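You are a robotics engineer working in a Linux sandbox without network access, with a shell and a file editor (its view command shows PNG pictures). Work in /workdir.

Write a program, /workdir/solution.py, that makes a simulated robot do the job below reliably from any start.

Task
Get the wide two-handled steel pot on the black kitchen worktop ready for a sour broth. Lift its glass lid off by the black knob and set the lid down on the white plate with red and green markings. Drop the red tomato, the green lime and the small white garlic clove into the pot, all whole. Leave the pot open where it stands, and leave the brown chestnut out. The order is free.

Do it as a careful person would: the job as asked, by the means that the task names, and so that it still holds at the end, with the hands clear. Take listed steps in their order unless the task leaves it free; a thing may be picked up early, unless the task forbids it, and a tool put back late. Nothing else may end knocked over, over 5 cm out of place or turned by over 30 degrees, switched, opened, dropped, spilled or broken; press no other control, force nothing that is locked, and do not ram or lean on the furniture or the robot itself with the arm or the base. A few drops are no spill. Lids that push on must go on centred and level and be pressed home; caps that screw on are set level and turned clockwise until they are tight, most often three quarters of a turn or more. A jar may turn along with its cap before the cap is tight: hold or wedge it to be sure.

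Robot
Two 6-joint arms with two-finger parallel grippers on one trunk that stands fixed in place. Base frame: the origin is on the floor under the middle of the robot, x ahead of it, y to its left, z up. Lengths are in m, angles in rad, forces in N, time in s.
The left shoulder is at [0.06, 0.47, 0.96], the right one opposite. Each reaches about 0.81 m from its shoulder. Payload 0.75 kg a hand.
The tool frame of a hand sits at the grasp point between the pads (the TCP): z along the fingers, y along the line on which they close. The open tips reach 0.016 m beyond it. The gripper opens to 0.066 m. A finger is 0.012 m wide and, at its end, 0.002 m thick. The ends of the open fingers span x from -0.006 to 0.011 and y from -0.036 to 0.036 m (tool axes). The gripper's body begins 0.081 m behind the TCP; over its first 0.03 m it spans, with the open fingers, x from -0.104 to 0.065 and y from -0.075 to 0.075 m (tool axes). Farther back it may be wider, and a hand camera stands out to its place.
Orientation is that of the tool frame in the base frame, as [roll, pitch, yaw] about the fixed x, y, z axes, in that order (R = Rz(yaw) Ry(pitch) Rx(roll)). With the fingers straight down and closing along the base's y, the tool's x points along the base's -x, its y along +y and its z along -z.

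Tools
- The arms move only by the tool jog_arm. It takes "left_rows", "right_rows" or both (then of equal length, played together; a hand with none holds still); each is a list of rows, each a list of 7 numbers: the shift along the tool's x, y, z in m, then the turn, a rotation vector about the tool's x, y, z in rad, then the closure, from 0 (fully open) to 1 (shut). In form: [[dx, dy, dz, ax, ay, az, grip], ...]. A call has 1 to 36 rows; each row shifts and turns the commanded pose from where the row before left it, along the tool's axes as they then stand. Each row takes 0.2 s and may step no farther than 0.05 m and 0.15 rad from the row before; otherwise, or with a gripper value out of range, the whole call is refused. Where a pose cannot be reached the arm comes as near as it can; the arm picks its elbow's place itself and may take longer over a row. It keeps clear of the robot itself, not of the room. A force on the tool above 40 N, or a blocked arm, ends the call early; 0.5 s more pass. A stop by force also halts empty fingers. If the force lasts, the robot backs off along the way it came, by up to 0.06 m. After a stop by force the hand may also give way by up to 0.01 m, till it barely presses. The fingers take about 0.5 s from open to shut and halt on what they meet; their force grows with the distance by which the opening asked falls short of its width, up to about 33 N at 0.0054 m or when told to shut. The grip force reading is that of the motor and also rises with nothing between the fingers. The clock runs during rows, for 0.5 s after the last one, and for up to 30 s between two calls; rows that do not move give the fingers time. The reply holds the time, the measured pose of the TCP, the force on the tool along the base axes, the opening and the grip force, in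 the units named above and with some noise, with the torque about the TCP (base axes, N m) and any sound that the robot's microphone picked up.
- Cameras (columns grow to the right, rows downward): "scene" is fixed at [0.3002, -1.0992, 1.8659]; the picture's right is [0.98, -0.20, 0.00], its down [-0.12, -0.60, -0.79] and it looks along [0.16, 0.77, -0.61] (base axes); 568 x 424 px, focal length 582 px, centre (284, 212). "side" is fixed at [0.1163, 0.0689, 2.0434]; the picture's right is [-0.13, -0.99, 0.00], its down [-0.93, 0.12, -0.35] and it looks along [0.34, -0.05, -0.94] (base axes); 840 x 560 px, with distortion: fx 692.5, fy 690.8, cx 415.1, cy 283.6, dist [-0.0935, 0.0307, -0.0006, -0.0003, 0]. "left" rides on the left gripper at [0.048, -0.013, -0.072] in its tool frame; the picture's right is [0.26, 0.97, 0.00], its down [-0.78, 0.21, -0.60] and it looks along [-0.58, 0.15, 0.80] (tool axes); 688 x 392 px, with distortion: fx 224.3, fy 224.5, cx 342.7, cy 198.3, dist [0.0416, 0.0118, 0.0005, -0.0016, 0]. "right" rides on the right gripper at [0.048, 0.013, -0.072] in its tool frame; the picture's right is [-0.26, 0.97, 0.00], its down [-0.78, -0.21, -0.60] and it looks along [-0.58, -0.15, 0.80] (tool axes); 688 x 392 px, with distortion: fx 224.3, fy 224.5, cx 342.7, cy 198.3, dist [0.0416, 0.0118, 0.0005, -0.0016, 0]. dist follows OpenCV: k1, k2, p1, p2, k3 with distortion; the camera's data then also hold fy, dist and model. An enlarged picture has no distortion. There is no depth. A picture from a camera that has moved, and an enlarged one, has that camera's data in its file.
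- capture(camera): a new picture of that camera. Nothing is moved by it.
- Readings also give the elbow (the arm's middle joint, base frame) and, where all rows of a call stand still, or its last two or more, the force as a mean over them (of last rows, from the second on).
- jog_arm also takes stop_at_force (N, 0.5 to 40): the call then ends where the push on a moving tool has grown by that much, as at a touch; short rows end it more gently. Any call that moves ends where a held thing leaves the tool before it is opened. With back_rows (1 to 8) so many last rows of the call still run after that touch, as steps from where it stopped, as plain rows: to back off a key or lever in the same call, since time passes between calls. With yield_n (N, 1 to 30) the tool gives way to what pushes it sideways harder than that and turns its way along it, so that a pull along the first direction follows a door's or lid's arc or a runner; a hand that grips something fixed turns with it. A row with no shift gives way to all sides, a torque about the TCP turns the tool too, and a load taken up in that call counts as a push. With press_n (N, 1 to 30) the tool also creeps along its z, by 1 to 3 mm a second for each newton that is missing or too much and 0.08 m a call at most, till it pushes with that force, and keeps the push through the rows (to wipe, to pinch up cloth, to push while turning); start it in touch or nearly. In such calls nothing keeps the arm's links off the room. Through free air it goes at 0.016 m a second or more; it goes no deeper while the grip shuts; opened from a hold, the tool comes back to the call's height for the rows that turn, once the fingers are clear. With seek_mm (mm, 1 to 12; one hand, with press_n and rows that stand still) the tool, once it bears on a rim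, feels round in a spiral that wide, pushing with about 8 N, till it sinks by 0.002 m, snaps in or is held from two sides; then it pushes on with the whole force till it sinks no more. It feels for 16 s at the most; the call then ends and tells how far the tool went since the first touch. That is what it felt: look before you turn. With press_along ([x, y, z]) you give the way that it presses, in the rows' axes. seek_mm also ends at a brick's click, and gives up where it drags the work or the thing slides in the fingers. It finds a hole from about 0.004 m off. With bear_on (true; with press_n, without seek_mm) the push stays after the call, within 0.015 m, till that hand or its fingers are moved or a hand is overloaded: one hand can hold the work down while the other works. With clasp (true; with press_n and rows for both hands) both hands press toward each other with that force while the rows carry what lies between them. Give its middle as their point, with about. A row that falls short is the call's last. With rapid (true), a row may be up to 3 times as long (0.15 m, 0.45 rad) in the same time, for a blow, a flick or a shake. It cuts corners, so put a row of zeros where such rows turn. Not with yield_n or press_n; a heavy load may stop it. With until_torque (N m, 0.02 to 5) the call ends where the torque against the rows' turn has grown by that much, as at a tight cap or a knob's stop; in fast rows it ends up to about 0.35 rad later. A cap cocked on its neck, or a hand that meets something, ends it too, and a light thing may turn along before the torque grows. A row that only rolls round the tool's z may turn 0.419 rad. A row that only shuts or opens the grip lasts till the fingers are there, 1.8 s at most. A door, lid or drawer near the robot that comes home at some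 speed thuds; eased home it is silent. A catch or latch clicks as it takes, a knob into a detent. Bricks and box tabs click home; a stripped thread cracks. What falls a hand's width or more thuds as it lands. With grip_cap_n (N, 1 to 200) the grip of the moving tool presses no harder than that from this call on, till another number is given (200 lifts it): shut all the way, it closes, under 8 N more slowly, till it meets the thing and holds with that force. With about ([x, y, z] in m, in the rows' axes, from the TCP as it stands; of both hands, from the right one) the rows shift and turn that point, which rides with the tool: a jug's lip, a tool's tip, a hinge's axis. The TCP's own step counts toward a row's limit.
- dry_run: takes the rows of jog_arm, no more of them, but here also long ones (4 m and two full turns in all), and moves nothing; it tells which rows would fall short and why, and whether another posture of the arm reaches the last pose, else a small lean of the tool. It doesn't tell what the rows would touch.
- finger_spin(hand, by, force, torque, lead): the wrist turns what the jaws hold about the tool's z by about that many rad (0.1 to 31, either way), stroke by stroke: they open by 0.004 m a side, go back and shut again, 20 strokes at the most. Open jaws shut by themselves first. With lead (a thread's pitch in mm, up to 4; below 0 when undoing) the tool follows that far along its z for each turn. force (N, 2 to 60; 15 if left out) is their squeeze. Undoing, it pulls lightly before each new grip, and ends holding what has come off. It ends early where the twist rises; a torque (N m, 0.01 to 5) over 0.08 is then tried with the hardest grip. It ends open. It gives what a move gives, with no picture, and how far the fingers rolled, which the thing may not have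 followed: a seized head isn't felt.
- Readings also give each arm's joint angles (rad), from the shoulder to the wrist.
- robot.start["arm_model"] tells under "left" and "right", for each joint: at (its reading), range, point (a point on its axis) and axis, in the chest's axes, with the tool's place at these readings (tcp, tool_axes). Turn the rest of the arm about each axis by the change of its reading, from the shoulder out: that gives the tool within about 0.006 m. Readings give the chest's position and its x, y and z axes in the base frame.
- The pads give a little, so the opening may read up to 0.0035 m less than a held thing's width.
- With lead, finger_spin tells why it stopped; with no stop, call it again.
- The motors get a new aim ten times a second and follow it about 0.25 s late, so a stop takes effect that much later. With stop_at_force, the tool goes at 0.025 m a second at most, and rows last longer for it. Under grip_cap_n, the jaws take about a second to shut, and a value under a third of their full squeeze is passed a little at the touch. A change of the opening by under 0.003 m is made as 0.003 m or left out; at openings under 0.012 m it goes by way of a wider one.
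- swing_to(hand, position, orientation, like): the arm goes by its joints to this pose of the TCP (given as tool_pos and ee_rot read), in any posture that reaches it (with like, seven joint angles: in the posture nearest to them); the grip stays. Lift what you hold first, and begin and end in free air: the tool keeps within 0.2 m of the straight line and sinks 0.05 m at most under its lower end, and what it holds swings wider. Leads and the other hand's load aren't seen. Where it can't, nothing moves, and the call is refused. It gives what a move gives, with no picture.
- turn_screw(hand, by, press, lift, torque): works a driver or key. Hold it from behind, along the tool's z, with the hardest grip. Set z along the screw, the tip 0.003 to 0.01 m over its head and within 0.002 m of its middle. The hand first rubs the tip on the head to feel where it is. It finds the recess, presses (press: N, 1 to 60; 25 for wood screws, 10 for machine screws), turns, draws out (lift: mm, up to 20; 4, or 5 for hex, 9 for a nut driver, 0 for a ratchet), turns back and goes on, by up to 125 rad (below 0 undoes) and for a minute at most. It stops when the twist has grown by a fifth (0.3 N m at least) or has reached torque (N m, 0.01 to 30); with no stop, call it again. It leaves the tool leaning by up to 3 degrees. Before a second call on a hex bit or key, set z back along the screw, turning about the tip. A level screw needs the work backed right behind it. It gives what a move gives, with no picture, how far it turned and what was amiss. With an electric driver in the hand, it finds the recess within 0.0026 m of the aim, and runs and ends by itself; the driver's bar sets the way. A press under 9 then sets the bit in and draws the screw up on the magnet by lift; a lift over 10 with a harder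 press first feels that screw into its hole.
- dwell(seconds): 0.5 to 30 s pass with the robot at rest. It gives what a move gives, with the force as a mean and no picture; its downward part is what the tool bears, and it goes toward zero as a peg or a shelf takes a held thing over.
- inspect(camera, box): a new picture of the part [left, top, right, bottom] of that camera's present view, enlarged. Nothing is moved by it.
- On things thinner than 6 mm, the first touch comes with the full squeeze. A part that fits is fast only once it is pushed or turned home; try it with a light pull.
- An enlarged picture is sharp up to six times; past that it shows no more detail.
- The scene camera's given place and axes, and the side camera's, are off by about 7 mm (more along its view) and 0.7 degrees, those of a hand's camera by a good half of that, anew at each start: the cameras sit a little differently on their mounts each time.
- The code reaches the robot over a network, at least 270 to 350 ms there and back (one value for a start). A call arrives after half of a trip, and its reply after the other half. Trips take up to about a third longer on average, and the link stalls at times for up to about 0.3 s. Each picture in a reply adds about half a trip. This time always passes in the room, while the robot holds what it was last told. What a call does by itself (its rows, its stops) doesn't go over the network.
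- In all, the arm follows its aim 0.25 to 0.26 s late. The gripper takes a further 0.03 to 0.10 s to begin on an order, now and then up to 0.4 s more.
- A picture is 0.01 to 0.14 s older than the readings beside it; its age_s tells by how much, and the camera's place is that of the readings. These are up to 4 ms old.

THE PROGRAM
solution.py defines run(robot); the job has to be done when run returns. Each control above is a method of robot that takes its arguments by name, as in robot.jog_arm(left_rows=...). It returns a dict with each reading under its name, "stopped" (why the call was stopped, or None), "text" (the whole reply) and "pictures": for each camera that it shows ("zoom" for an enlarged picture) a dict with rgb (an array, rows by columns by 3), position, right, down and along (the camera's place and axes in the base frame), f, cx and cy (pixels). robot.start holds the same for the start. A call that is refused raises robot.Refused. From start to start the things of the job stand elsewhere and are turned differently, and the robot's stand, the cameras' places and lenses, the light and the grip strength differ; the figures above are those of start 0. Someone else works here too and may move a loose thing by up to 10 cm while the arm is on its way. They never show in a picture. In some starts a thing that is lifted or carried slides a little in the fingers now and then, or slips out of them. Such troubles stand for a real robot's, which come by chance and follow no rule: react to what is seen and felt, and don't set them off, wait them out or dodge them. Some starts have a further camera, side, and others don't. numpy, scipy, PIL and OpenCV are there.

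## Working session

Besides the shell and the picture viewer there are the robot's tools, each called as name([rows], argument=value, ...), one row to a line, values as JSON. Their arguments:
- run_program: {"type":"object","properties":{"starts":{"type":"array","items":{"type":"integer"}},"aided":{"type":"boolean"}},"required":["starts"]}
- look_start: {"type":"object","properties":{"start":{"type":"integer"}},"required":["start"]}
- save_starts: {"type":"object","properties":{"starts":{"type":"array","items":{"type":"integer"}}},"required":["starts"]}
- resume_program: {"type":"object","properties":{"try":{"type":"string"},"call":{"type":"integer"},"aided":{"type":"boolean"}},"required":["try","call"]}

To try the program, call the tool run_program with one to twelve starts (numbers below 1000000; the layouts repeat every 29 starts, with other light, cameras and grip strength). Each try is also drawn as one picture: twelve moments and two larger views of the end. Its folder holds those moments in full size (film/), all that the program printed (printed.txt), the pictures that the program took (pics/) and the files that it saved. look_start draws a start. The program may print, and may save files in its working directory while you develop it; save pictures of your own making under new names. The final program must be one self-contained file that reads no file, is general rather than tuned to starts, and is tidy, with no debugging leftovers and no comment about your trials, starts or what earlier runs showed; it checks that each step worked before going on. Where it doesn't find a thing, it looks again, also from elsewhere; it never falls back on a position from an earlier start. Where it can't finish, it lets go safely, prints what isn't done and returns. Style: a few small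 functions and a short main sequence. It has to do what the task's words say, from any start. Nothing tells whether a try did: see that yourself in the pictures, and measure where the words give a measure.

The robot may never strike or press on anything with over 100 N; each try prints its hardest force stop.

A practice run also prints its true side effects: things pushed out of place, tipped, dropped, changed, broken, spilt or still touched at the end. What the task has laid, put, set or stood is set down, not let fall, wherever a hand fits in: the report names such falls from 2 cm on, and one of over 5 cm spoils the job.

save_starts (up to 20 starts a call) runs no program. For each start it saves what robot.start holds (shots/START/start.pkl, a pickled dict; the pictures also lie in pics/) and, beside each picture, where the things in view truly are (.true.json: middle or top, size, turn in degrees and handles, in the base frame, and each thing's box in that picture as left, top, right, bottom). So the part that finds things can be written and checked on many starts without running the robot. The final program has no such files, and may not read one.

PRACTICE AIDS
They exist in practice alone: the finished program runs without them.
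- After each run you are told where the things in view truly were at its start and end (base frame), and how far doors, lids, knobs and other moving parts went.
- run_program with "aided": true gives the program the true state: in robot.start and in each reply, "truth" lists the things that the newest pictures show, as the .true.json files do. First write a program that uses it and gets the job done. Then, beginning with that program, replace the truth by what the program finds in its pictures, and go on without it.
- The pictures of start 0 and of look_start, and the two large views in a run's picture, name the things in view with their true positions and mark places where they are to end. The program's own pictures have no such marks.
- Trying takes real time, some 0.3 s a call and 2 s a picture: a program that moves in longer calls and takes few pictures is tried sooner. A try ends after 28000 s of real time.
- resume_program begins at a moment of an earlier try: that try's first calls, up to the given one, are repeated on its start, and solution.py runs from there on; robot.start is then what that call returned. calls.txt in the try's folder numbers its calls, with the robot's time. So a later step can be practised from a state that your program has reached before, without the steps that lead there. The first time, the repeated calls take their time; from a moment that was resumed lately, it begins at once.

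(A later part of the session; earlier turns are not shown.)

```bash
cd /workdir; md5sum solution.py dev/final_b.py; wc -l solution.py; python3 -m py_compile solution.py && echo compiles; grep -n -i -E "open\(|pickle|truth|imwrite|\.save|start [0-9]|trial|debug" solution.py; ls runs | tail -14; ls runs/042_start10030; cat solution.py
```

```text
e49a9061d6ea5bbc62b29004ec1970e2  solution.py
e49a9061d6ea5bbc62b29004ec1970e2  dev/final_b.py
753 solution.py
compiles
582:    def pot_open(self):
712:    names += FOODS if top.pot_open() else []
040_start10023
041_start10023
042_start10029
042_start10030
042_start10031
042_start10032
042_start10033
042_start10034
042_start10035
042_start10036
042_start10037
042_start10038
042_start10039
042_start10040
calls.txt
film
film.png
pics
printed.txt
solution.py
"""Lay the pot's lid on the plate, then drop the tomato, the lime and the garlic into the pot."""
import itertools
from collections import Counter, namedtuple

import cv2
import numpy as np
from scipy.spatial.transform import Rotation

UP, LEVEL = np.array([0.0, 0.0, 1.0]), np.array([1.0, 1.0, 0.0])
norm = np.linalg.norm

# The worktop and the sizes of the things, in metres.
TOP = 0.92
POT_RADIUS, POT_RIM = 0.095, TOP + 0.085
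HANDLE_END, HANDLE_HALF, HANDLE_Z = 0.136, 0.033, TOP + 0.070
LID_RADIUS, KNOB_RADIUS = 0.097, 0.022
KNOB_ON_POT, KNOB_ON_PLATE = TOP + 0.132, TOP + 0.069
PLATE_RADIUS, PLATE_RIM = 0.1025, TOP + 0.022
RADIUS = {"tomato": 0.029, "lime": 0.029, "garlic": 0.009, "chestnut": 0.014}
HEIGHT = {"tomato": TOP + 0.023, "lime": TOP + 0.023, "garlic": TOP + 0.007, "chestnut": TOP + 0.009,
          "pot": POT_RIM, "plate": PLATE_RIM, "lid": KNOB_ON_POT}
FOODS = ("tomato", "lime", "garlic")
CARRY, CLEAR = POT_RIM + 0.055, TOP + 0.20   # heights for a hand with a food and for an empty hand
HOVER = 0.12                                 # how far before a thing the hand first looks at it

# Where a thing is (the middle of a food or of the knob, the centre of a rim), its turn, and how well it was seen.
Thing = namedtuple("Thing", "place axes score", defaults=(np.eye(3), 0.0))


def turn(axes, angles):
    return Rotation.from_euler(axes, angles).as_matrix()


def unit(vectors):
    return vectors / norm(vectors, axis=-1, keepdims=True)


def bearing(vector):
    return np.arctan2(vector[1], vector[0])


def apart(a, b):
    return norm((a - b) * LEVEL)


def shifted(pose, shift):
    return pose[0] + shift, pose[1]


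def lattice(*spans, step):
    """Points that fill a box, given by its (from, to) along each axis."""
    lines = [np.linspace(a, b, int(np.ceil((b - a) / step - 1e-6)) + 1) for a, b in spans]
    return np.stack(np.meshgrid(*lines), -1).reshape(-1, len(spans))


# ---------------------------------------------------------------- seeing

def lathe(*profile, stretch=1.0):
    """Points on a round body, from the (radius, height) pairs of its profile in mm."""
    a = np.linspace(0, 2 * np.pi, 40, endpoint=False)
    return np.vstack([np.c_[stretch * r * np.cos(a), r * np.sin(a), 0 * a + z] for r, z in profile]) / 1000


def mostly(steps, axis):
    return np.maximum(steps, 0).mean(axis)


def either(steps, axis):
    return abs(steps).mean(axis)


OVAL = [(np.cos(a), np.sin(a)) for a in np.linspace(-1.4, 1.4, 9)]
CAP, CLOVE = lathe((7.5, -9), (21, -3.3), (19.5, 4.2)), lathe((4, -7), (9, -2), (8, 5), (2, 15))
# The convex parts of each thing: the shade in which a part stands out, the width of its edge,
# and whether the contrast counts along most of its outline, all round, or by how it varies.
PARTS = {
    "tomato": [(lathe((12, -23), (22, -17), (29, -1), (25.5, 14), (8, 22)), "red", 0, mostly)],
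    "lime": [(lathe(*np.multiply(OVAL, (24.4, 23.6)), stretch=1.19), "green", 0, mostly)],
    "garlic": [(CLOVE, "white", 0, mostly), (CLOVE, "white", 0.008, np.min)],
    "clove": [(CLOVE, "light", 0, mostly)],
    "chestnut": [(lathe(*np.multiply(OVAL, (13, 9))), "brown", 0.007, np.mean)],
    "plate": [(lathe((102, 0)), "light", 0.005, mostly), (lathe((62, -8)), "tint", 0.02, np.std)],
    "lid": [(CAP, "dark", 0.006, np.mean), (lathe((95, -47)), "light", 0.007, mostly)],
    "knob": [(CAP, "dark", 0, either), (lathe((7.5, -23.7), (7.5, -9)), "dark", 0, either)],
    "handles": [(lattice((-0.136, 0.136), (-0.033, 0.033), (-0.015, -0.015), step=0.3), "light", 0.003, mostly)],
    "pot": [(lathe((96, 0)), "light", 0.003, mostly), (lathe((88, 0)), "dark", 0.003, mostly)],
}
TURNS = {"lime": turn("z", np.radians(range(0, 180, 15))), "handles": turn("z", np.radians(range(0, 180, 5))),
         "clove": turn("ZY", np.radians([(0, 0)] + [(heading, 98) for heading in range(0, 360, 20)]))}
# The edges of an open finger that its hand's camera sees, in the tool's axes.
FINGER_EDGES = np.array([[(-8.6, 33, -24), (-1.4, 33, 16)], [(-1.4, 33, 16), (8.2, 33, 16)],
                         [(8.2, 35, 16), (14.6, 44.7, -12)]]) / 1000


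class View:
    """A picture with its camera; shift corrects the camera's given place."""

    def __init__(self, picture, shift=0.0):
        self.origin = np.array(picture["position"]) + shift
        self.axes = np.array([picture["right"], picture["down"], picture["along"]])
        self.focal = np.array([picture["f"], picture.get("fy", picture["f"])])
        self.centre = np.array([picture["cx"], picture["cy"]])
        self.dist = picture.get("dist", np.zeros(5))
        r, g, b = cv2.split(cv2.GaussianBlur(picture["rgb"].astype(np.float32), (0, 0), 0.7))
        least, most = (np.log(extreme([r, g, b], axis=0) + 15) for extreme in (np.min, np.max))
        shades = {"red": (r - np.maximum(g, b)) / 80, "green": (g - (r + b) / 2) / 40, "tint": (r - g) / 20,
                  "light": least, "dark": -most}
        # Each shade as it is measured inside and outside of an outline.
        self.shades = {name: (image, image) for name, image in shades.items()}
        self.shades.update(white=(least, most), brown=(np.minimum(r - g, 2 * g + 10 - r) / 20, abs(r - g) / 20))

    def pixels(self, points):
        x, y, z = np.moveaxis((points - self.origin) @ self.axes.T, -1, 0)
        x, y = np.clip([x, y] / np.maximum(z, 1e-3), -3, 3)
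        (k1, k2, p1, p2, _), r2 = self.dist, x * x + y * y
        gain = 1 + k1 * r2 + k2 * r2 * r2 + 2 * (p1 * y + p2 * x)
        return np.stack([x * gain + p2 * r2, y * gain + p1 * r2], -1) * self.focal + self.centre

    def outline(self, body, place, count=36):
        """Points spread along the outline of a convex body at that place, and the way out at each."""
        flat = unit(place + body - self.origin) @ np.linalg.svd([place - self.origin])[2][1:].T
        hull = cv2.convexHull((1000 * flat).astype(np.float32), returnPoints=False).ravel()
        hull = np.r_[hull, hull[0]]
        run = np.r_[0, np.cumsum(norm(np.diff(flat[hull], axis=0), axis=1))]
        points = np.array([np.interp(np.arange(count) * run[-1] / count, run, c) for c in body[hull].T]).T
        out = unit(np.cross(np.roll(points, -1, 0) - np.roll(points, 1, 0), place + points - self.origin))
        return points, out * np.sign(np.sum(out * (points - points.mean(0))))

    def steps(self, shade, points, out, places, edge):
        """For each place and point, how much more of the shade lies inside than outside, from -1 to 1."""
        edge = max(edge, 1.2 * norm(places.mean(0) - self.origin) / self.focal[0])
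        inner, outer = (cv2.remap(image, self.pixels(places[:, None] + points + s * out).astype(np.float32),
                                  None, cv2.INTER_LINEAR, borderValue=np.nan)
                        for image, s in zip(self.shades[shade], (-edge, edge)))
        step = np.nan_to_num(inner - outer)
        return step / (abs(step) + 0.5)

    def match(self, name, places, axes, blur, handicaps):
        """The one of the places at which the thing's outline fits the picture best."""
        scores = [pool(self.steps(shade, *self.outline(body @ axes.T, places.mean(0)), places, max(blur, edge)), 1)
                  for body, shade, edge, pool in PARTS[name]]
        score = (np.mean(scores, axis=0) + np.min(scores, axis=0)) / 2 - handicaps
        return Thing(places[score.argmax()], axes, score.max())

    def fit(self, name, guess, span, step, frame=np.eye(3)):
        """The thing's best fit within span of a guess along the frame's axes, found in ever finer steps."""
        place, span, turns = guess, np.array(span), TURNS.get(name, [np.eye(3)])[::4]
        while step > 0.0003:
            places = place + lattice(*zip(-span, span), step=step) @ frame
            handicaps = 3 * ((places - guess) @ frame[2]) ** 2
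            thing = surest(self.match(name, places, axes, 0.8 * step, handicaps) for axes in turns)
            place, span, step, turns = thing.place, np.minimum(span, 2 * step), step / 2, TURNS.get(name, turns)
        return thing

    def fit_close(self, name, guess, span):
        """The same for a thing near the camera. Its distance shows only in its size, so there the guess counts too."""
        frame = np.linalg.svd([guess - self.origin])[2][::-1] * [[1], [1], [3]]
        return self.fit(name, guess, (span, span, min(span / 2, 0.014)), min(span / 9, 0.003), frame)

    def front_edge(self):
        """How far ahead of the robot the dark worktop begins."""
        places = lattice((0.4, 0.62), (0, 0), (TOP, TOP), step=0.002)
        line = lattice((0, 0), (-0.3, 0.45), (0, 0), step=0.01)
        return places[self.steps("dark", line, np.array([-1, 0, 0]), places, 0.006).mean(1).argmax(), 0]


def surest(things):
    return max(things, key=lambda thing: thing.score, default=None)


def camera_shift(picture, pose):
    """How far a hand camera truly sits from its given place, in the tool's axes, judged by the open fingers."""
    view, (place, axes), shift = View(picture), pose, np.zeros(3)
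    edges = np.vstack([FINGER_EDGES, FINGER_EDGES * [1, -1, 1]]) @ axes.T + place
    points = np.vstack([np.linspace(a, b, 12) for a, b in edges])
    out = unit(np.cross(np.repeat(edges[:, 1] - edges[:, 0], 12, axis=0), points - view.origin))
    for span, step in ((0.014, 0.001), (0.0015, 0.0003)):
        shifts = shift + lattice(*[(-span, span)] * 3, step=step)
        steps = view.steps("dark", points - place, out, place - shifts @ axes.T, 0.0007)
        shift = shifts[either(steps, 1).argmax()]
    return shift


# ---------------------------------------------------------------- the arms

# How far the soft joints come to rest from their command: by the arm's weight, and by friction either way.
SAG = np.array([0.0, 0.019, 0.004, 0.0, 0.0, 0.0])
FRICTION = np.array([0.003, 0.020, 0.010, 0.006, 0.006, 0.005])


class Trouble(Exception):
    """A step did not go as planned."""


class Arm:
    """One arm: its kinematics, its latest readings and its moves. A pose is (place, axes)."""

    def __init__(self, robot, side):
        self.robot, self.side, self.grip, self.holds = robot, side, 0.0, None
        model = robot.start["arm_model"][side]
        chain = np.array([model["point"][1], model["point"][3], model["point"][5], model["tcp"]])
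        self.shoulder = chain[0] + robot.start["chest position"]
        self.upper, self.fore, self.hand = norm(np.diff(chain, axis=0), axis=1)
        self.offset = np.zeros(3)              # of its readings from what the fixed cameras see
        self.camera_shift = np.zeros(3)
        self.margin = 0.0                      # more room for a hand that has been held up
        self.sag, self.way = SAG, np.zeros(6)  # how far each joint lags, and which way it last turned
        self.read(robot.start)
        self.aim = self.pose

    def read(self, reply):
        self.pose = (reply[self.side + "_tool_pos"] - self.offset, turn("xyz", reply[self.side + "_ee_rot"]))
        self.width, self.stopped = reply[self.side + "_gripper_width"], reply["stopped"]

    def picture(self):
        return self.robot.capture(camera=self.side)["pictures"][self.side]

    def view(self):
        return View(self.picture(), self.pose[1] @ self.camera_shift - self.offset)

    def allow_for(self, error):
        """From now on allow for the hand finding things that far from where the fixed cameras see them."""
        self.offset, self.shoulder = self.offset + error, self.shoulder - error
        self.pose, self.aim = shifted(self.pose, -error), shifted(self.aim, -error)

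    def axes_for(self, place, tilt, swing=0.0, roll=0.0):
        """Tool axes with the fingers tilted from straight down, away from the shoulder."""
        return turn("ZYZ", np.transpose([bearing(place - self.shoulder) + swing, np.pi - tilt, roll]))

    def joints(self, pose):
        """Bearing, upper arm's lean, elbow's bend and the three wrist angles of a pose."""
        place, axes = pose
        x, y, z = wrist = place - self.hand * axes[:, 2] - self.shoulder
        cos = (wrist @ wrist - self.upper ** 2 - self.fore ** 2) / (2 * self.upper * self.fore)
        bend = np.arccos(np.clip(cos, -1, 1))
        lean = np.arctan2(np.hypot(x, y), z) - np.arctan2(np.sin(bend), self.upper / self.fore + np.cos(bend))
        m = turn("ZY", [bearing(wrist), lean + bend]).T @ axes
        return np.array([bearing(wrist), lean, bend, bearing(m[:, 2]),
                         np.arccos(np.clip(m[2, 2], -1, 1)), np.arctan2(m[2, 1], -m[2, 0])])

    def pose_at(self, q):
        fore = turn("ZY", [q[0], q[1] + q[2]])
        axes = fore @ turn("ZYZ", q[3:])
        elbow = self.shoulder + self.upper * turn("ZY", q[:2])[:, 2]
        return elbow + self.fore * fore[:, 2] + self.hand * axes[:, 2], axes

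    def slack(self, pose):
        """How much farther the arm could stretch in that pose."""
        return self.upper + self.fore - norm(pose[0] - self.hand * pose[1][:, 2] - self.shoulder)

    def reaches(self, pose, slack=0.006):
        """With that much slack, within the joints' ranges, and with the wrist not straight."""
        _, lean, bend, twist, pitch, spin = self.joints(pose)
        in_range = lean < 1.38 and bend < 2.6 and abs(twist) < 2.3 and 0.2 < pitch < 2.1 and abs(spin) < 2.6
        return in_range and self.slack(pose) > slack

    def at_height(self, pose, z):
        """The pose moved to that height, and drawn toward the shoulder where the arm would be stretched."""
        place, axes = pose[0] * LEVEL + z * UP, pose[1]
        while self.slack((place, axes)) < 0.024:
            place = place + 0.002 * unit((self.shoulder - place) * LEVEL)
        return place, axes

    def path(self, pose, step):
        """Joint angles on the way to the pose: along the straight line or, if the hand has to turn, not below it."""
        start, goal = self.joints(self.pose), self.joints(pose)
        count = int(max(norm(pose[0] - self.pose[0]) / step, abs(goal - start).max() / 0.09)) + 2
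        line, path = np.linspace(self.pose[0], pose[0], count), np.linspace(start, goal, count)
        if np.allclose(pose[1], self.pose[1], atol=0.08):
            return [start] + [self.joints((place, pose[1])) for place in line[1:]]
        for q, place in zip(path, line):
            q[1] -= max(0, place[2] - self.pose_at(q)[0][2]) / apart(place, self.shoulder)
        return path

    def rows(self, path):
        """The rows that take the arm along the path, leading each joint by as much as it lags."""
< truncated lines 304-464 >
...else bearing(goal - arm.shoulder) - bearing(grasp[1][:, 2]))
    return goal + swung @ (grasp[0] - place), swung @ grasp[1]


def plan_grasp(arm, name, things, goal, limit):
    """The best way under that cost for this arm to take a thing, and to set it down at the goal if there is one."""
    best, others = NO_PLAN, without(things, name)
    for cost, grasp in grasps(arm, name, things[name]):
        if cost + risk(arm, grasp) >= limit:
            continue
        ends = [grasp] if goal is None else [grasp, carried(arm, name, grasp, things[name].place, goal)]
        if (cost + sum(risk(arm, end, room([end], others)) for end in ends) < limit
                and all(arm.reaches(end, -0.02) for end in ends) and arm.reaches(backed(grasp, HOVER, name))):
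            cost += sum(risk(arm, end, room_at(arm, name, end, things)) for end in ends)
            if cost < limit:
                best, limit = Plan(cost, arm, name, grasp, goal), cost
    return best


def plan_drop(arm, name, things, taken=(), slack=0.012):
    """The pose that holds a food low over the pot, beside the places taken in it; None if it is out of reach."""
    pot, best = things["pot"].place, (np.inf, None)
    widest = min(0.05, POT_RADIUS - RADIUS[name] - 0.024)
    shifts = lattice((-0.02, widest), (-0.03, 0.03), (0, 0.05), step=0.011) @ turn("z", bearing(arm.shoulder - pot)).T
    for place, tilt in itertools.product(pot + shifts, np.radians([15, 25, 35, 45, 55, 62, 68, 74])):
        crowding = sum(max(0, 0.04 - apart(place, other)) for other in taken)
        cost = 25 * place[2] + 8 * apart(place, pot) + 30 * crowding + 0.1 * tilt
        if cost < best[0] and apart(place, pot) < widest + 0.001:
            pose = place, arm.axes_for(place, tilt)
            if cost + risk(arm, pose) < best[0] and arm.reaches(pose, slack):
                way = [(place, pose[1]) for place in np.linspace(place, arm.at_height(pose, CARRY)[0], 3)]
                if room(way, without(things, name)) > 0.018:
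                    best = cost + risk(arm, pose), pose
    return best[1]


def plan_relay(arm, other, name, things, front, limit):
    """The best way to set a food down, clear of the worktop's front edge, where the other arm can take it on."""
    best = NO_PLAN
    for x, y in itertools.product((0.06, 0.04), (0.02, 0, 0.04, -0.02, 0.06, -0.04, 0.08, -0.06, 0.1)):
        spot, cost = np.array([front + x, y, HEIGHT[name]]), 1.6 - 15 * x
        cost += plan_grasp(other, name, things | {name: Thing(spot)}, None, limit - cost).cost
        if cost < limit and (plan := plan_grasp(arm, name, things, spot, limit - cost)).arm:
            best, limit = plan._replace(cost=cost + plan.cost), cost + plan.cost
    return best


# ---------------------------------------------------------------- keeping track of the things

# The least score that counts as seeing a thing, and the step of the first search for it.
SURE = {"lid": 0.33, "plate": 0.37, "pot": 0.25, "tomato": 0.33, "lime": 0.35, "garlic": 0.5, "chestnut": 0.6}
STEP = {"lid": 0.005, "plate": 0.008, "pot": 0.004, "tomato": 0.008, "lime": 0.008, "garlic": 0.004, "chestnut": 0.006}
# A sighting this near to another thing is a part of that thing.
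NEVER_NEAR = {"plate": {"pot": 0.17}, "garlic": {"plate": 0.11},
              "chestnut": {"pot": 0.13, "plate": 0.11, "garlic": 0.02}}


class Worktop:
    """The things as they were last seen, and the cameras that watch them."""

    def __init__(self, robot, arms):
        self.robot, self.arms = robot, arms
        self.shifts = {camera: np.zeros(3) for camera in ("side", "scene") if camera in robot.start["pictures"]}
        self.things, self.in_pot, self.doubts, self.front, self.lid_laid = {}, {}, [], None, False

    def views(self):
        return [View(self.robot.capture(camera=camera)["pictures"][camera], shift)
                for camera, shift in self.shifts.items()]

    def distance(self, name, place):
        return apart(place, self.things[name].place) if name in self.things else np.inf

    def doubts_on(self, name, place):
        """How often the hand has not found the thing at that place."""
        return sum(other == name and apart(place, spot) < 0.04 for other, spot in self.doubts)

    def trust(self, name, thing):
        """By how much a sighting is better than needed; less where the hand has looked in vain."""
        x, y, _ = place = thing.place
        too_near = any(self.distance(other, place) < least for other, least in NEVER_NEAR.get(name, {}).items())
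        if too_near or not -0.02 < x - self.front < 0.3 or abs(y) > 0.6:
            return -1
        doubts = self.doubts_on(name, place) + (name in self.in_pot and self.distance("pot", place) > POT_RADIUS)
        return thing.score - SURE[name] - 0.07 * doubts

    def sight(self, name, views, z, near):
        """The thing at that height, near where it was last seen or else anywhere on the worktop."""
        tiles = [(self.front + 0.14, y) for y in np.arange(-0.525, 0.6, 0.15)]
        if near:
            tiles = self.things[name].place[:2] + np.array([(0, 0), (0, -0.1), (0, 0.1)])
        found = [view.fit(name, np.array([x, y, z]), (0.155, 0.075, 0), STEP[name]) for view in views for x, y in tiles]
        best = max(found, key=lambda thing: self.trust(name, thing))
        return best if self.trust(name, best) > 0 else None

    def update(self, name, views, near=False):
        """Look for a thing in the views, unless the lid covers it. The shut pot goes by its lid."""
        if self.covered(name) or name == "pot" and name not in self.things:
            return
        thing = self.sight(name, views, HEIGHT[name], near or name == "pot")
        off_pot = self.distance("pot", thing.place) if thing else np.nan
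        if name == "lid" and 0.12 < off_pot < np.inf:
            thing = self.sight(name, views, KNOB_ON_PLATE, near)
        elif name in ("lid", "pot") and off_pot > 0.01:
            rim = thing.place * LEVEL + POT_RIM * UP
            self.things["pot"] = surest(view.fit("handles", rim, (0, 0, 0), 0.001) for view in views)
        if name in FOODS and off_pot < POT_RADIUS:
            self.in_pot[name] = thing.place
            self.things.pop(name, None)
        elif thing and name != "pot":
            self.things[name] = thing

    def survey(self, names, near=False):
        """Look for those things with the fixed cameras."""
        views = self.views()
        for name in names:
            self.update(name, views, near)

    def missing(self, name):
        return name not in self.things and name not in self.in_pot

    def search(self, name):
        """Look for a missing thing with each hand's camera from several places."""
        for arm in self.arms if name in FOODS else self.arms[::-1]:
            for inward, reach in ((0.1, 0.34), (0.6, 0.42), (0.9, 0.48)):
                if self.missing(name):
                    arm.stand(inward, reach, 0.45)
                    self.update(name, [arm.view()])
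            arm.stand()

    def get_bearings(self):
        """Find the worktop's edge, and make the scene camera agree with the nearer side camera on where the lid is."""
        views = self.views()
        self.front = views[0].front_edge()
        lids = [self.sight("lid", [view], KNOB_ON_POT, False) for view in views]
        if all(lids) and apart(lids[0].place, lids[-1].place) < 0.06:
            self.shifts["scene"] = lids[0].place - lids[-1].place

    def other(self, arm):
        return self.arms[arm is self.arms[0]]

    def covered(self, name, within=0.03):
        """Whether the lid lies on the pot or on the plate."""
        lid = self.things.get("lid")
        return name in ("pot", "plate") and lid is not None and self.distance(name, lid.place) < within

    def pot_open(self):
        return "pot" in self.things and "lid" in self.things and not self.covered("pot", 0.17)

    def lid_done(self):
        return self.lid_laid and self.covered("plate")

    def on_plate(self):
        return self.things["plate"].place * LEVEL + KNOB_ON_PLATE * UP


# ---------------------------------------------------------------- the job

# For each thing to take: its shape seen from close by, the least score for that, the force that holds it, its width.
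TAKE = {"lid": ("knob", 0.3, 30, (0.034, 0.047)), "tomato": ("tomato", 0.25, 4, (0.040, 0.063)),
        "lime": ("lime", 0.27, 4, (0.038, 0.063)), "garlic": ("clove", 0.34, 3, (0.010, 0.025))}
TRIES = 8       # for each thing
MOVED = 0.025   # a thing found farther than this from its place is planned for anew


def look(top, arm, name, place, span, usual):
    """Find the thing with the hand's own camera, within span of its place, and set the arm's offset by it.

    An offset far from the usual one is believed only the second time: more likely the thing lies elsewhere.
    """
    shape, least = TAKE[name][:2]
    thing, again = arm.view().fit_close(shape, place, span), top.doubts_on(name, place)
    arm.allow_for(thing.place - place)
    surprise = (arm.offset - usual) * LEVEL
    if thing.score < least or norm(surprise) > MOVED and not again:
        if thing.score >= least:
            top.things[name] = thing._replace(place=place + surprise)
        top.doubts.append((name, place))
        arm.allow_for(-arm.offset if again else usual - arm.offset)
        raise Trouble(f"the {name} is not where it was seen")


def pick(top, arm, name, grasp):
    """Close in on a thing by sight, grip it and lift it."""
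    place, usual = top.things[name].place, arm.offset
    arm.travel(backed(grasp, HOVER, name), CLEAR)
    top.survey(list(top.things), near=True)
    if top.distance(name, place) > MOVED or room_at(arm, name, grasp, top.things) < -0.005:
        raise Trouble(f"the {name} or a thing beside it has been moved")
    del top.things[name]
    for span, distance in ((0.05, 0.06), (0.018, 0.033), (0.012, 0.0)):
        look(top, arm, name, place, span, usual)
        if not arm.reaches(grasp, 0.002):
            raise Trouble(f"the {name} lies farther off than it seemed")
        pose = backed(grasp, distance, name)
        arm.settle(pose, 0.01, 0.003 + 0.1 * distance)
        if norm(arm.pose[0] - pose[0]) > 0.012:
            arm.margin += 0.01
            raise Trouble(f"the hand is held up short of the {name}")
    force, (least, most) = TAKE[name][2:]
    for cap in (max(force, 10), force):
        arm.set_grip(1.0, grip_cap_n=cap)
    if not least < arm.width < most:
        raise Trouble(f"the fingers missed the {name}")
    arm.holds = name
    arm.settle(arm.at_height(grasp, lift_height(grasp)), 0.012, 0.008)


def carry(top, arm, target, find_pose, z):
    """Carry the load at that height to above the pose for a target, which may be moved meanwhile; return the pose."""
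    for _ in range(3):
        place, pose = top.things[target].place, find_pose()
        if pose:
            arm.move(arm.at_height(pose, z), 0.018)
            top.survey([target], near=True)
            if top.distance(target, place) < MOVED:
                return pose
    raise Trouble(f"there is no way to the {target} for the {arm.holds}")


def let_go(arm):
    arm.holds = None
    arm.set_grip(0.0)


def set_down(arm, pose):
    """Lower what the hand holds until it rests, let go, and lift the hand off."""
    arm.settle(shifted(pose, 0.02 * UP), within=0.005)
    for depth in (0.006, 0.012, 0.02):
        arm.move(shifted(pose, -depth * UP), 0.004)
        if arm.pose[0][2] > pose[0][2] - depth + 0.002:
            break
    let_go(arm)
    arm.move(arm.at_height(pose, lift_height(pose)), 0.015)


def move_thing(top, arm, name, grasp, goal):
    """Lay the lid on the plate, drop a food into the pot, or set it down at a goal for the other arm."""
    place, z = top.things[name].place, lift_height(grasp)
    pick(top, arm, name, grasp)
    if name == "lid":
        set_down(arm, carry(top, arm, "plate", lambda: carried(arm, name, grasp, place, top.on_plate()), z))
        top.things[name], top.lid_laid = Thing(top.on_plate()), True
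    elif goal is None:
        pose = carry(top, arm, "pot", lambda: plan_drop(arm, name, top.things, top.in_pot.values(), 0.009), z)
        arm.settle(pose, within=0.008)
        let_go(arm)
        top.in_pot[name] = pose[0]
        arm.move(arm.at_height(pose, z), 0.015)
    else:
        pose = carried(arm, name, grasp, place, goal)
        arm.move(arm.at_height(pose, z), 0.018)
        set_down(arm, pose)
        top.things[name] = Thing(goal)


def empty_hand(arm, grasp):
    """After trouble: put what is still held back where it was taken, or open the fingers."""
    if arm.holds and arm.width > 0.008:
        arm.travel(shifted(grasp, 0.02 * UP), lift_height(grasp))
        set_down(arm, grasp)
    elif arm.grip:
        let_go(arm)


def attempt(step, *args):
    try:
        step(*args)
    except Trouble as trouble:
        print("Trouble:", trouble)


def choose(top, tries):
    """The best next step. Things near the pot come first, and an arm that has failed at a thing gives way."""
    things, best = top.things, NO_PLAN
    names = ["lid"] if "plate" in things and not top.lid_done() else []
    names += FOODS if top.pot_open() else []
    for name, arm in itertools.product([name for name in names if name in things and tries[name] < TRIES], top.arms):
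        extra = 8 * top.distance("pot", things[name].place) + tries[name, arm]
        plan = plan_grasp(arm, name, things, top.on_plate() if name == "lid" else None, best.cost - extra)
        if plan.arm and name in FOODS and not plan_drop(arm, name, things):
            plan = plan_relay(arm, top.other(arm), name, things, top.front, best.cost - extra)
        if plan.arm:
            best = plan._replace(cost=plan.cost + extra)
    return best


def next_step(top, tries):
    """Look at the whole worktop and choose a step; with none left, search for what does not show."""
    top.survey(["lid", "plate", "pot", *FOODS, "chestnut"])
    plan = choose(top, tries)
    for name in ("lid", "plate", *FOODS):
        if not plan.arm and top.missing(name) and tries[name] < TRIES:
            attempt(top.search, name)
            plan = choose(top, tries)
    return plan


def run(robot):
    arms, tries = (Arm(robot, "left"), Arm(robot, "right")), Counter()
    for arm in arms:
        attempt(arm.stand)
        arm.camera_shift = camera_shift(arm.picture(), arm.pose)
    top = Worktop(robot, arms)
    top.get_bearings()
    while True:
        _, arm, name, grasp, goal = next_step(top, tries)
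        if not arm:
            break
        tries.update([name, (name, arm)])
        attempt(move_thing, top, arm, name, grasp, goal)
        attempt(empty_hand, arm, grasp)
        attempt(arm.stand)
    if not top.lid_done():
        print("Not done: the lid has not been set down on the plate.")
    for name in FOODS:
        if name in top.things or name not in top.in_pot:
            print(f"Not done: the {name} is not in the pot.")
```

View /workdir/runs/042_start10030/film.png

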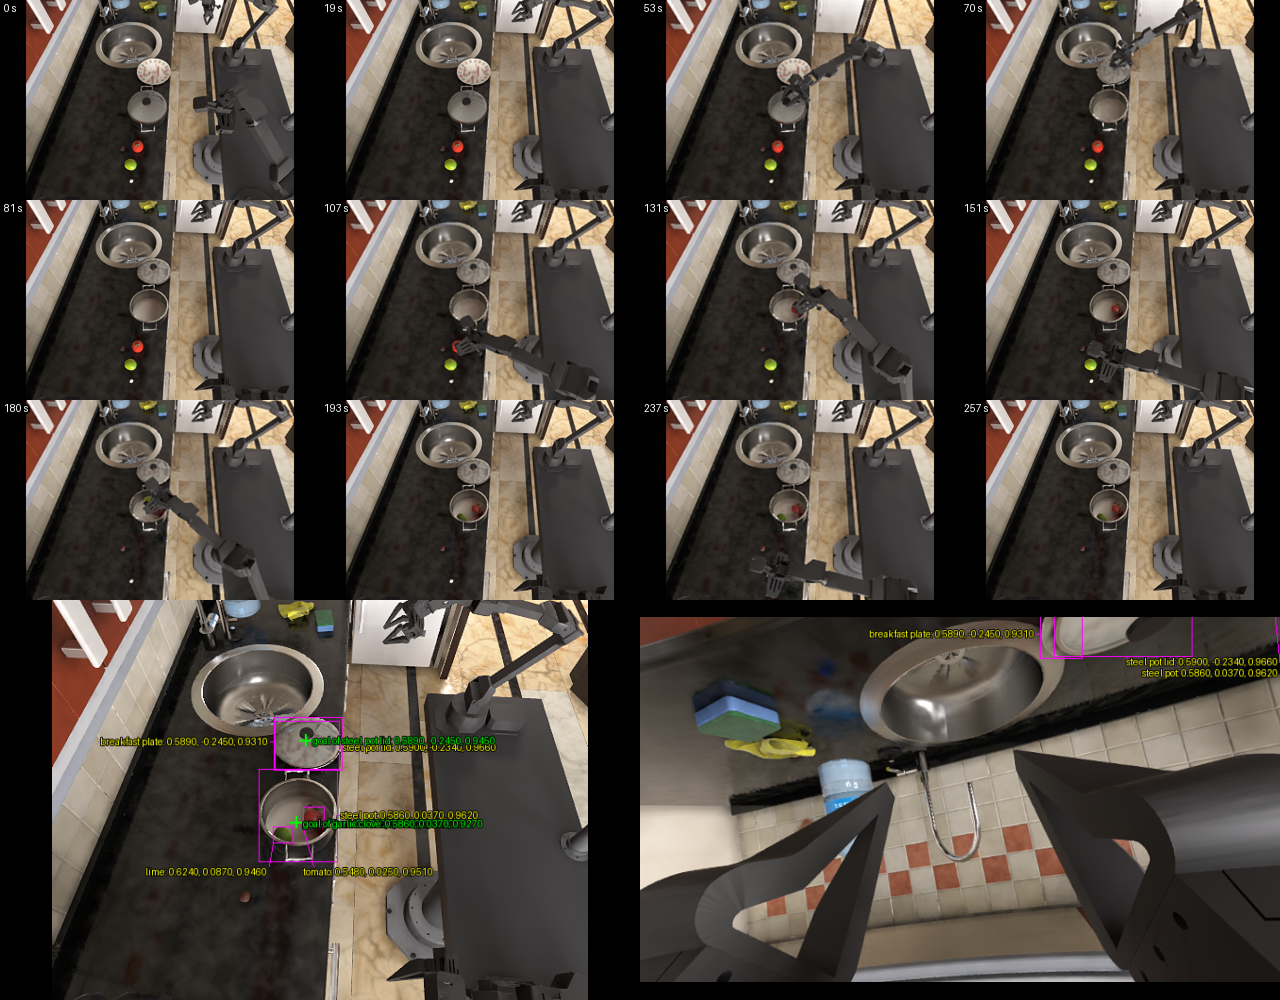

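View /workdir/runs/042_start10035/film.png

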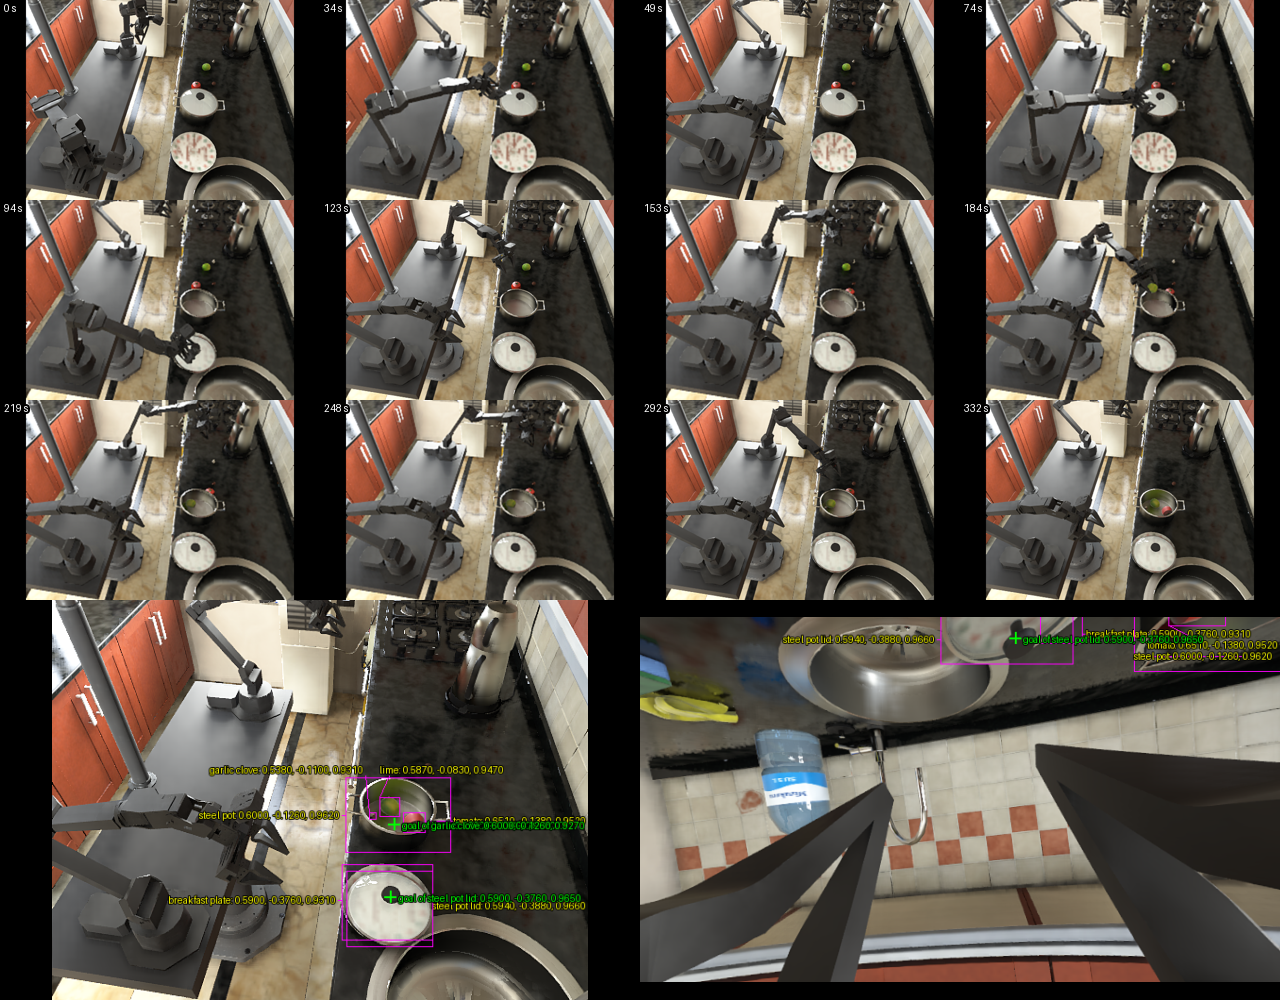

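```bash
cd /workdir; for d in runs/042_start*; do echo "== $d $(md5sum < $d/solution.py)"; cat $d/printed.txt; done; sed -n 300,468p solution.py
```

```text
== runs/042_start10029 e49a9061d6ea5bbc62b29004ec1970e2  -
Trouble: the garlic is not where it was seen
Trouble: the garlic is not where it was seen
== runs/042_start10030 e49a9061d6ea5bbc62b29004ec1970e2  -
== runs/042_start10031 e49a9061d6ea5bbc62b29004ec1970e2  -
== runs/042_start10032 e49a9061d6ea5bbc62b29004ec1970e2  -
== runs/042_start10033 e49a9061d6ea5bbc62b29004ec1970e2  -
Trouble: the lid is not where it was seen
== runs/042_start10034 e49a9061d6ea5bbc62b29004ec1970e2  -
== runs/042_start10035 e49a9061d6ea5bbc62b29004ec1970e2  -
Trouble: the lid is not where it was seen
Trouble: the tomato is not where it was seen
== runs/042_start10036 e49a9061d6ea5bbc62b29004ec1970e2  -
Trouble: the tomato is not where it was seen
== runs/042_start10037 e49a9061d6ea5bbc62b29004ec1970e2  -
Trouble: the lid is not where it was seen
Trouble: the lime is not where it was seen
Trouble: the garlic is not where it was seen
== runs/042_start10038 e49a9061d6ea5bbc62b29004ec1970e2  -
== runs/042_start10039 e49a9061d6ea5bbc62b29004ec1970e2  -
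Trouble: the tomato is not where it was seen
== runs/042_start10040 e49a9061d6ea5bbc62b29004ec1970e2  -
Trouble: the tomato is not where it was seen
        """Go to the pose. Friction alone can stop a stretched arm, so a stop gets more and gentler tries."""
        for _ in range(7):
            self.jog(self.rows(self.path(pose, step)))
            if self.holds and self.width < 0.008:
                raise Trouble(f"the {self.holds} slipped out of the fingers")
            if not self.stopped:
                lag = self.joints(self.pose) - self.joints(self.aim) + FRICTION * self.way
                self.sag = np.clip(lag, SAG - 0.06, SAG + 0.06)
                return
            step = min(step, 0.015)
        raise Trouble(f"the {self.side} arm was stopped: {self.stopped}")

    def settle(self, pose, step=0.015, within=0.002):
        """Go to the pose and make up for what is still missing."""
        for _ in range(3):
            self.move(pose, step)
            if norm(self.pose[0] - pose[0]) < within:
                break

    def travel(self, pose, z):
        """Go to the pose by way of that height."""
        if self.pose[0][2] < z - 0.01:
            self.move(self.at_height(self.pose, z), 0.02)
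        if pose[0][2] < z - 0.01:
            self.move(self.at_height(pose, z))
        self.move(pose, 0.03)

    def stand(self, inward=0.0, reach=0.32, tilt=0.9):
        """Go to a place high over the worktop's front edge, turned inward by that angle."""
        place = self.shoulder + turn("z", -np.sign(self.shoulder[1]) * inward) @ [reach, 0, 0.21]
        if norm(place - self.pose[0]) > 0.04 or not np.allclose(self.axes_for(place, tilt), self.pose[1], atol=0.2):
            self.travel((place, self.axes_for(place, tilt)), CLEAR)
            self.sag = SAG

    def set_grip(self, closure, **options):
        self.grip = closure
        self.jog([[0, 0, 0, 0, 0, 0, closure]] * 4, **options)


# ---------------------------------------------------------------- room for the hand

def both_sides(x, y, z):
    points = lattice(x, y, z, step=0.016)
    return np.vstack([points, points * [1, -1, 1]])


FINGERTIPS = both_sides((-0.002, 0.008), (0.033, 0.038), (-0.004, 0.016))
HAND = np.vstack([both_sides((-0.012, 0.016), (0.033, 0.048), (-0.030, -0.022)),       # fingers
                  both_sides((-0.024, 0.024), (0.033, 0.058), (-0.066, -0.045)),
                  both_sides((-0.022, 0.022), (0.008, 0.075), (-0.100, -0.068)),       # rail
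                  both_sides((0.043, 0.061), (0.008, 0.024), (-0.088, -0.070)),        # camera
                  both_sides((-0.115, -0.070), (0.008, 0.022), (-0.125, -0.094)),      # bracket
                  both_sides((-0.036, 0.036), (0.012, 0.036), (-0.200, -0.110))[::3]])  # wrist
PADS = np.array([0.003, 0.0, 0.0])

# Which arm takes which thing in which pose, and where it sets it down; with no goal it drops it into the pot.
Plan = namedtuple("Plan", "cost arm name grasp goal", defaults=(None,) * 4)
NO_PLAN = Plan(np.inf)


def outside(*overhangs):
    """Distance to a block, from how far a point lies beyond each of its pairs of faces."""
    overhangs = np.array(overhangs)
    return norm(np.maximum(overhangs, 0), axis=0) + np.minimum(overhangs.max(axis=0), 0)


def gaps(points, things):
    """How far each point is from the nearest of the things."""
    z, found = points[:, 2], [np.full(len(points), 0.2)]
    for name, thing in things.items():
        x, y, height = ((points - thing.place) @ thing.axes).T
        radius = np.hypot(x, y)
        if name == "pot":
            found.append(outside(abs(radius - POT_RADIUS + 0.002) - 0.002, z - POT_RIM))
            found.append(outside(POT_RADIUS - abs(x), abs(x) - HANDLE_END, abs(y) - HANDLE_HALF,
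                                 abs(z - HANDLE_Z) - 0.006))
        elif name == "lid":
            found.append(outside(radius - LID_RADIUS, height + 0.024 + 0.02 * (radius / LID_RADIUS) ** 2))
            found.append(outside(radius - KNOB_RADIUS, height - 0.006))
        elif name == "plate":
            found.append(outside(radius - PLATE_RADIUS, z - PLATE_RIM))
        else:
            found.append(np.hypot(radius, height) - RADIUS[name])
    return np.min(found, axis=0)


def room(poses, things):
    """The least gap between the hand and the things over those poses; it may come a little nearer to the worktop."""
    body, tips = (np.vstack([place + points @ axes.T for place, axes in poses]) for points in (HAND, FINGERTIPS))
    return min(gaps(np.vstack([body, tips]), things).min(), body[:, 2].min() - TOP + 0.005)


def without(things, name):
    return {other: thing for other, thing in things.items() if other != name}


def backed(pose, distance, name=None):
    """The pose drawn back along the fingers; from the lid on the level, where its knob shows against the wall."""
    return pose[0] - distance * unit(pose[1][:, 2] * (LEVEL if name == "lid" else 1)), pose[1]


def lift_height(pose):
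    return max(CARRY, pose[0][2] + 0.04)


def room_at(arm, name, pose, things):
    """The room that the hand has on its way down to that grasp of a thing, and up from it."""
    hover = backed(pose, HOVER, name)
    corners = arm.at_height(hover, CLEAR), hover, pose, arm.at_height(pose, lift_height(pose))
    way = [(place, pose[1]) for a, b in zip(corners, corners[1:]) for place in np.linspace(a[0], b[0], 5)[1:]]
    return room(way, without(things, name))


def risk(arm, pose, gap=np.inf):
    """What it costs that the arm is stretched in the pose, or that the hand has little room."""
    slack, spare = arm.slack(pose), gap - arm.margin
    tight = np.maximum(0, [0.03 - slack, 0.014 - slack, 0.022 - spare, 0.008 - spare]) @ [40, 300, 150, 600]
    return tight if gap > 0 and slack > -0.02 else np.inf


def grasps(arm, name, thing):
    """Ways to hold a thing, as (cost, pose), from the plainest on; a big one may be taken short of its middle."""
    tilts = range(58, 70, 2) if name == "lid" else (25, 32, 39, 45, 50, 55, 60, 63)
    rolls, shorts = (range(-45, 46, 15), (0, 0.005, 0.01)) if name in ("tomato", "lime") else ([0], [0])
    ways = itertools.product(np.radians(tilts), np.radians(range(-60, 61, 6)), np.radians(rolls), shorts)
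    tilt, swing, roll, short = np.transpose([way for way in ways if abs(np.sin(way[0]) * np.sin(way[2])) < 0.3])
    axes = arm.axes_for(thing.place, tilt, swing, roll)
    cost = 1.5 * abs(tilt - 0.58) + 0.5 * abs(swing) + 0.4 * abs(roll) + 2 * abs(axes[:, 2, 1]) + 13000 * short ** 2
    if name == "lime":
        cost, short = cost + 0.9 * (axes[:, :, 1] @ thing.axes[:, 0]) ** 2, short - 0.003
    too_low = (TOP + 0.002 - thing.place[2] - (axes[:, 2] @ (FINGERTIPS - PADS).T).min(1)) / np.cos(tilt)
    places = thing.place - axes @ PADS - np.maximum(too_low, short)[:, None] * axes[:, :, 2]
    return [(cost[i], (places[i], axes[i])) for i in cost.argsort()]


def carried(arm, name, grasp, place, goal):
    """The pose that brings what was grasped at that place upright to the goal; a food with the arm behind it."""
    swung = turn("z", 0 if name == "lid" else bearing(goal - arm.shoulder) - bearing(grasp[1][:, 2]))
    return goal + swung @ (grasp[0] - place), swung @ grasp[1]


def plan_grasp(arm, name, things, goal, limit):
    """The best way under that cost for this arm to take a thing, and to set it down at the goal if there is one."""
    best, others = NO_PLAN, without(things, name)
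    for cost, grasp in grasps(arm, name, things[name]):
        if cost + risk(arm, grasp) >= limit:
            continue
        ends = [grasp] if goal is None else [grasp, carried(arm, name, grasp, things[name].place, goal)]
        if (cost + sum(risk(arm, end, room([end], others)) for end in ends) < limit
                and all(arm.reaches(end, -0.02) for end in ends) and arm.reaches(backed(grasp, HOVER, name))):
            cost += sum(risk(arm, end, room_at(arm, name, end, things)) for end in ends)
            if cost < limit:
                best, limit = Plan(cost, arm, name, grasp, goal), cost
    return best


def plan_drop(arm, name, things, taken=(), slack=0.012):
    """The pose that holds a food low over the pot, beside the places taken in it; None if it is out of reach."""
    pot, best = things["pot"].place, (np.inf, None)
    widest = min(0.05, POT_RADIUS - RADIUS[name] - 0.024)
    shifts = lattice((-0.02, widest), (-0.03, 0.03), (0, 0.05), step=0.011) @ turn("z", bearing(arm.shoulder - pot)).T
    for place, tilt in itertools.product(pot + shifts, np.radians([15, 25, 35, 45, 55, 62, 68, 74])):
        crowding = sum(max(0, 0.04 - apart(place, other)) for other in taken)
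        cost = 25 * place[2] + 8 * apart(place, pot) + 30 * crowding + 0.1 * tilt
        if cost < best[0] and apart(place, pot) < widest + 0.001:
            pose = place, arm.axes_for(place, tilt)
            if cost + risk(arm, pose) < best[0] and arm.reaches(pose, slack):
                way = [(place, pose[1]) for place in np.linspace(place, arm.at_height(pose, CARRY)[0], 3)]
                if room(way, without(things, name)) > 0.018:
```

```bash
cd /workdir; for d in runs/042_start*; do echo "$d side:$(ls $d/pics | grep -c 'side.*png') scene:$(ls $d/pics | grep -c 'scene.*png') last: $(ls $d/pics | grep 'png' | tail -2 | tr '\n' ' ')"; done; ls runs/042_start10030/film; ls runs/042_start10030/pics | tail -8; tail -5 runs/042_start10030/calls.txt | cut -c1-200
echo; echo "tries with no side picture:"; for d in runs/*_start*; do [ -d $d/pics ] && n=$(ls $d/pics | grep -c 'side') && true; [ "$n" = 0 ] && echo $d; done | wc -l
echo "saved starts with/without side:"; for d in shots/*; do ls $d/pics 2>/dev/null | grep -q side && echo with || echo without; done | sort | uniq -c
```

```text
runs/042_start10029 side:27 scene:27 last: 245_side.png 246_scene.png 
runs/042_start10030 side:15 scene:15 last: 123_side.png 124_scene.png 
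runs/042_start10031 side:21 scene:21 last: 195_side.png 196_scene.png 
runs/042_start10032 side:15 scene:15 last: 123_side.png 124_scene.png 
runs/042_start10033 side:17 scene:17 last: 132_side.png 133_scene.png 
runs/042_start10034 side:15 scene:15 last: 122_side.png 123_scene.png 
runs/042_start10035 side:19 scene:19 last: 146_side.png 147_scene.png 
runs/042_start10036 side:17 scene:17 last: 137_side.png 138_scene.png 
runs/042_start10037 side:25 scene:25 last: 200_side.png 201_scene.png 
runs/042_start10038 side:19 scene:19 last: 170_side.png 171_scene.png 
runs/042_start10039 side:17 scene:17 last: 133_side.png 134_scene.png 
runs/042_start10040 side:19 scene:19 last: 157_side.png 158_scene.png 
00_0s.png
01_19s.png
02_53s.png
03_70s.png
04_81s.png
05_107s.png
06_131s.png
07_151s.png
08_180s.png
09_193s.png
10_237s.png
11_257s.png
116_side.json
116_side.png
117_scene.json
117_scene.png
123_side.json
123_side.png
124_scene.json
124_scene.png
99 249.9 s jog_arm
100 251.5 s jog_arm
101 255.6 s jog_arm
102 255.9 s capture
103 256.4 s capture

tries with no side picture:
4
saved starts with/without side:
     60 with
```

```bash
cd /workdir; cat > /tmp/ends.py <<'E'
import glob, cv2, numpy as np
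tiles=[]
for d in sorted(glob.glob('runs/042_start*')):
    f=sorted(glob.glob(d+'/pics/*_side.png'))[-1]
    im=cv2.imread(f)
    im=im[90:330,170:690]
    im=cv2.resize(im,None,fx=1.25,fy=1.25,interpolation=cv2.INTER_CUBIC)
    cv2.putText(im,d[-5:],(5,22),0,0.7,(0,255,255),2)
    tiles.append(im)
cv2.imwrite('/tmp/ends_a.png',np.vstack([np.hstack(tiles[i:i+2]) for i in range(0,6,2)]))
cv2.imwrite('/tmp/ends_b.png',np.vstack([np.hstack(tiles[i:i+2]) for i in range(6,12,2)]))
E
python3 /tmp/ends.py; for d in runs/*_start*; do [ -d $d/pics ] && [ "$(ls $d/pics | grep -c side)" = 0 ] && echo "$d $(ls $d/pics | wc -l)"; done
```

```text
runs/016_start900009 8
runs/017_start900009 4
runs/018_start900009 4
runs/038_start10011 4
```

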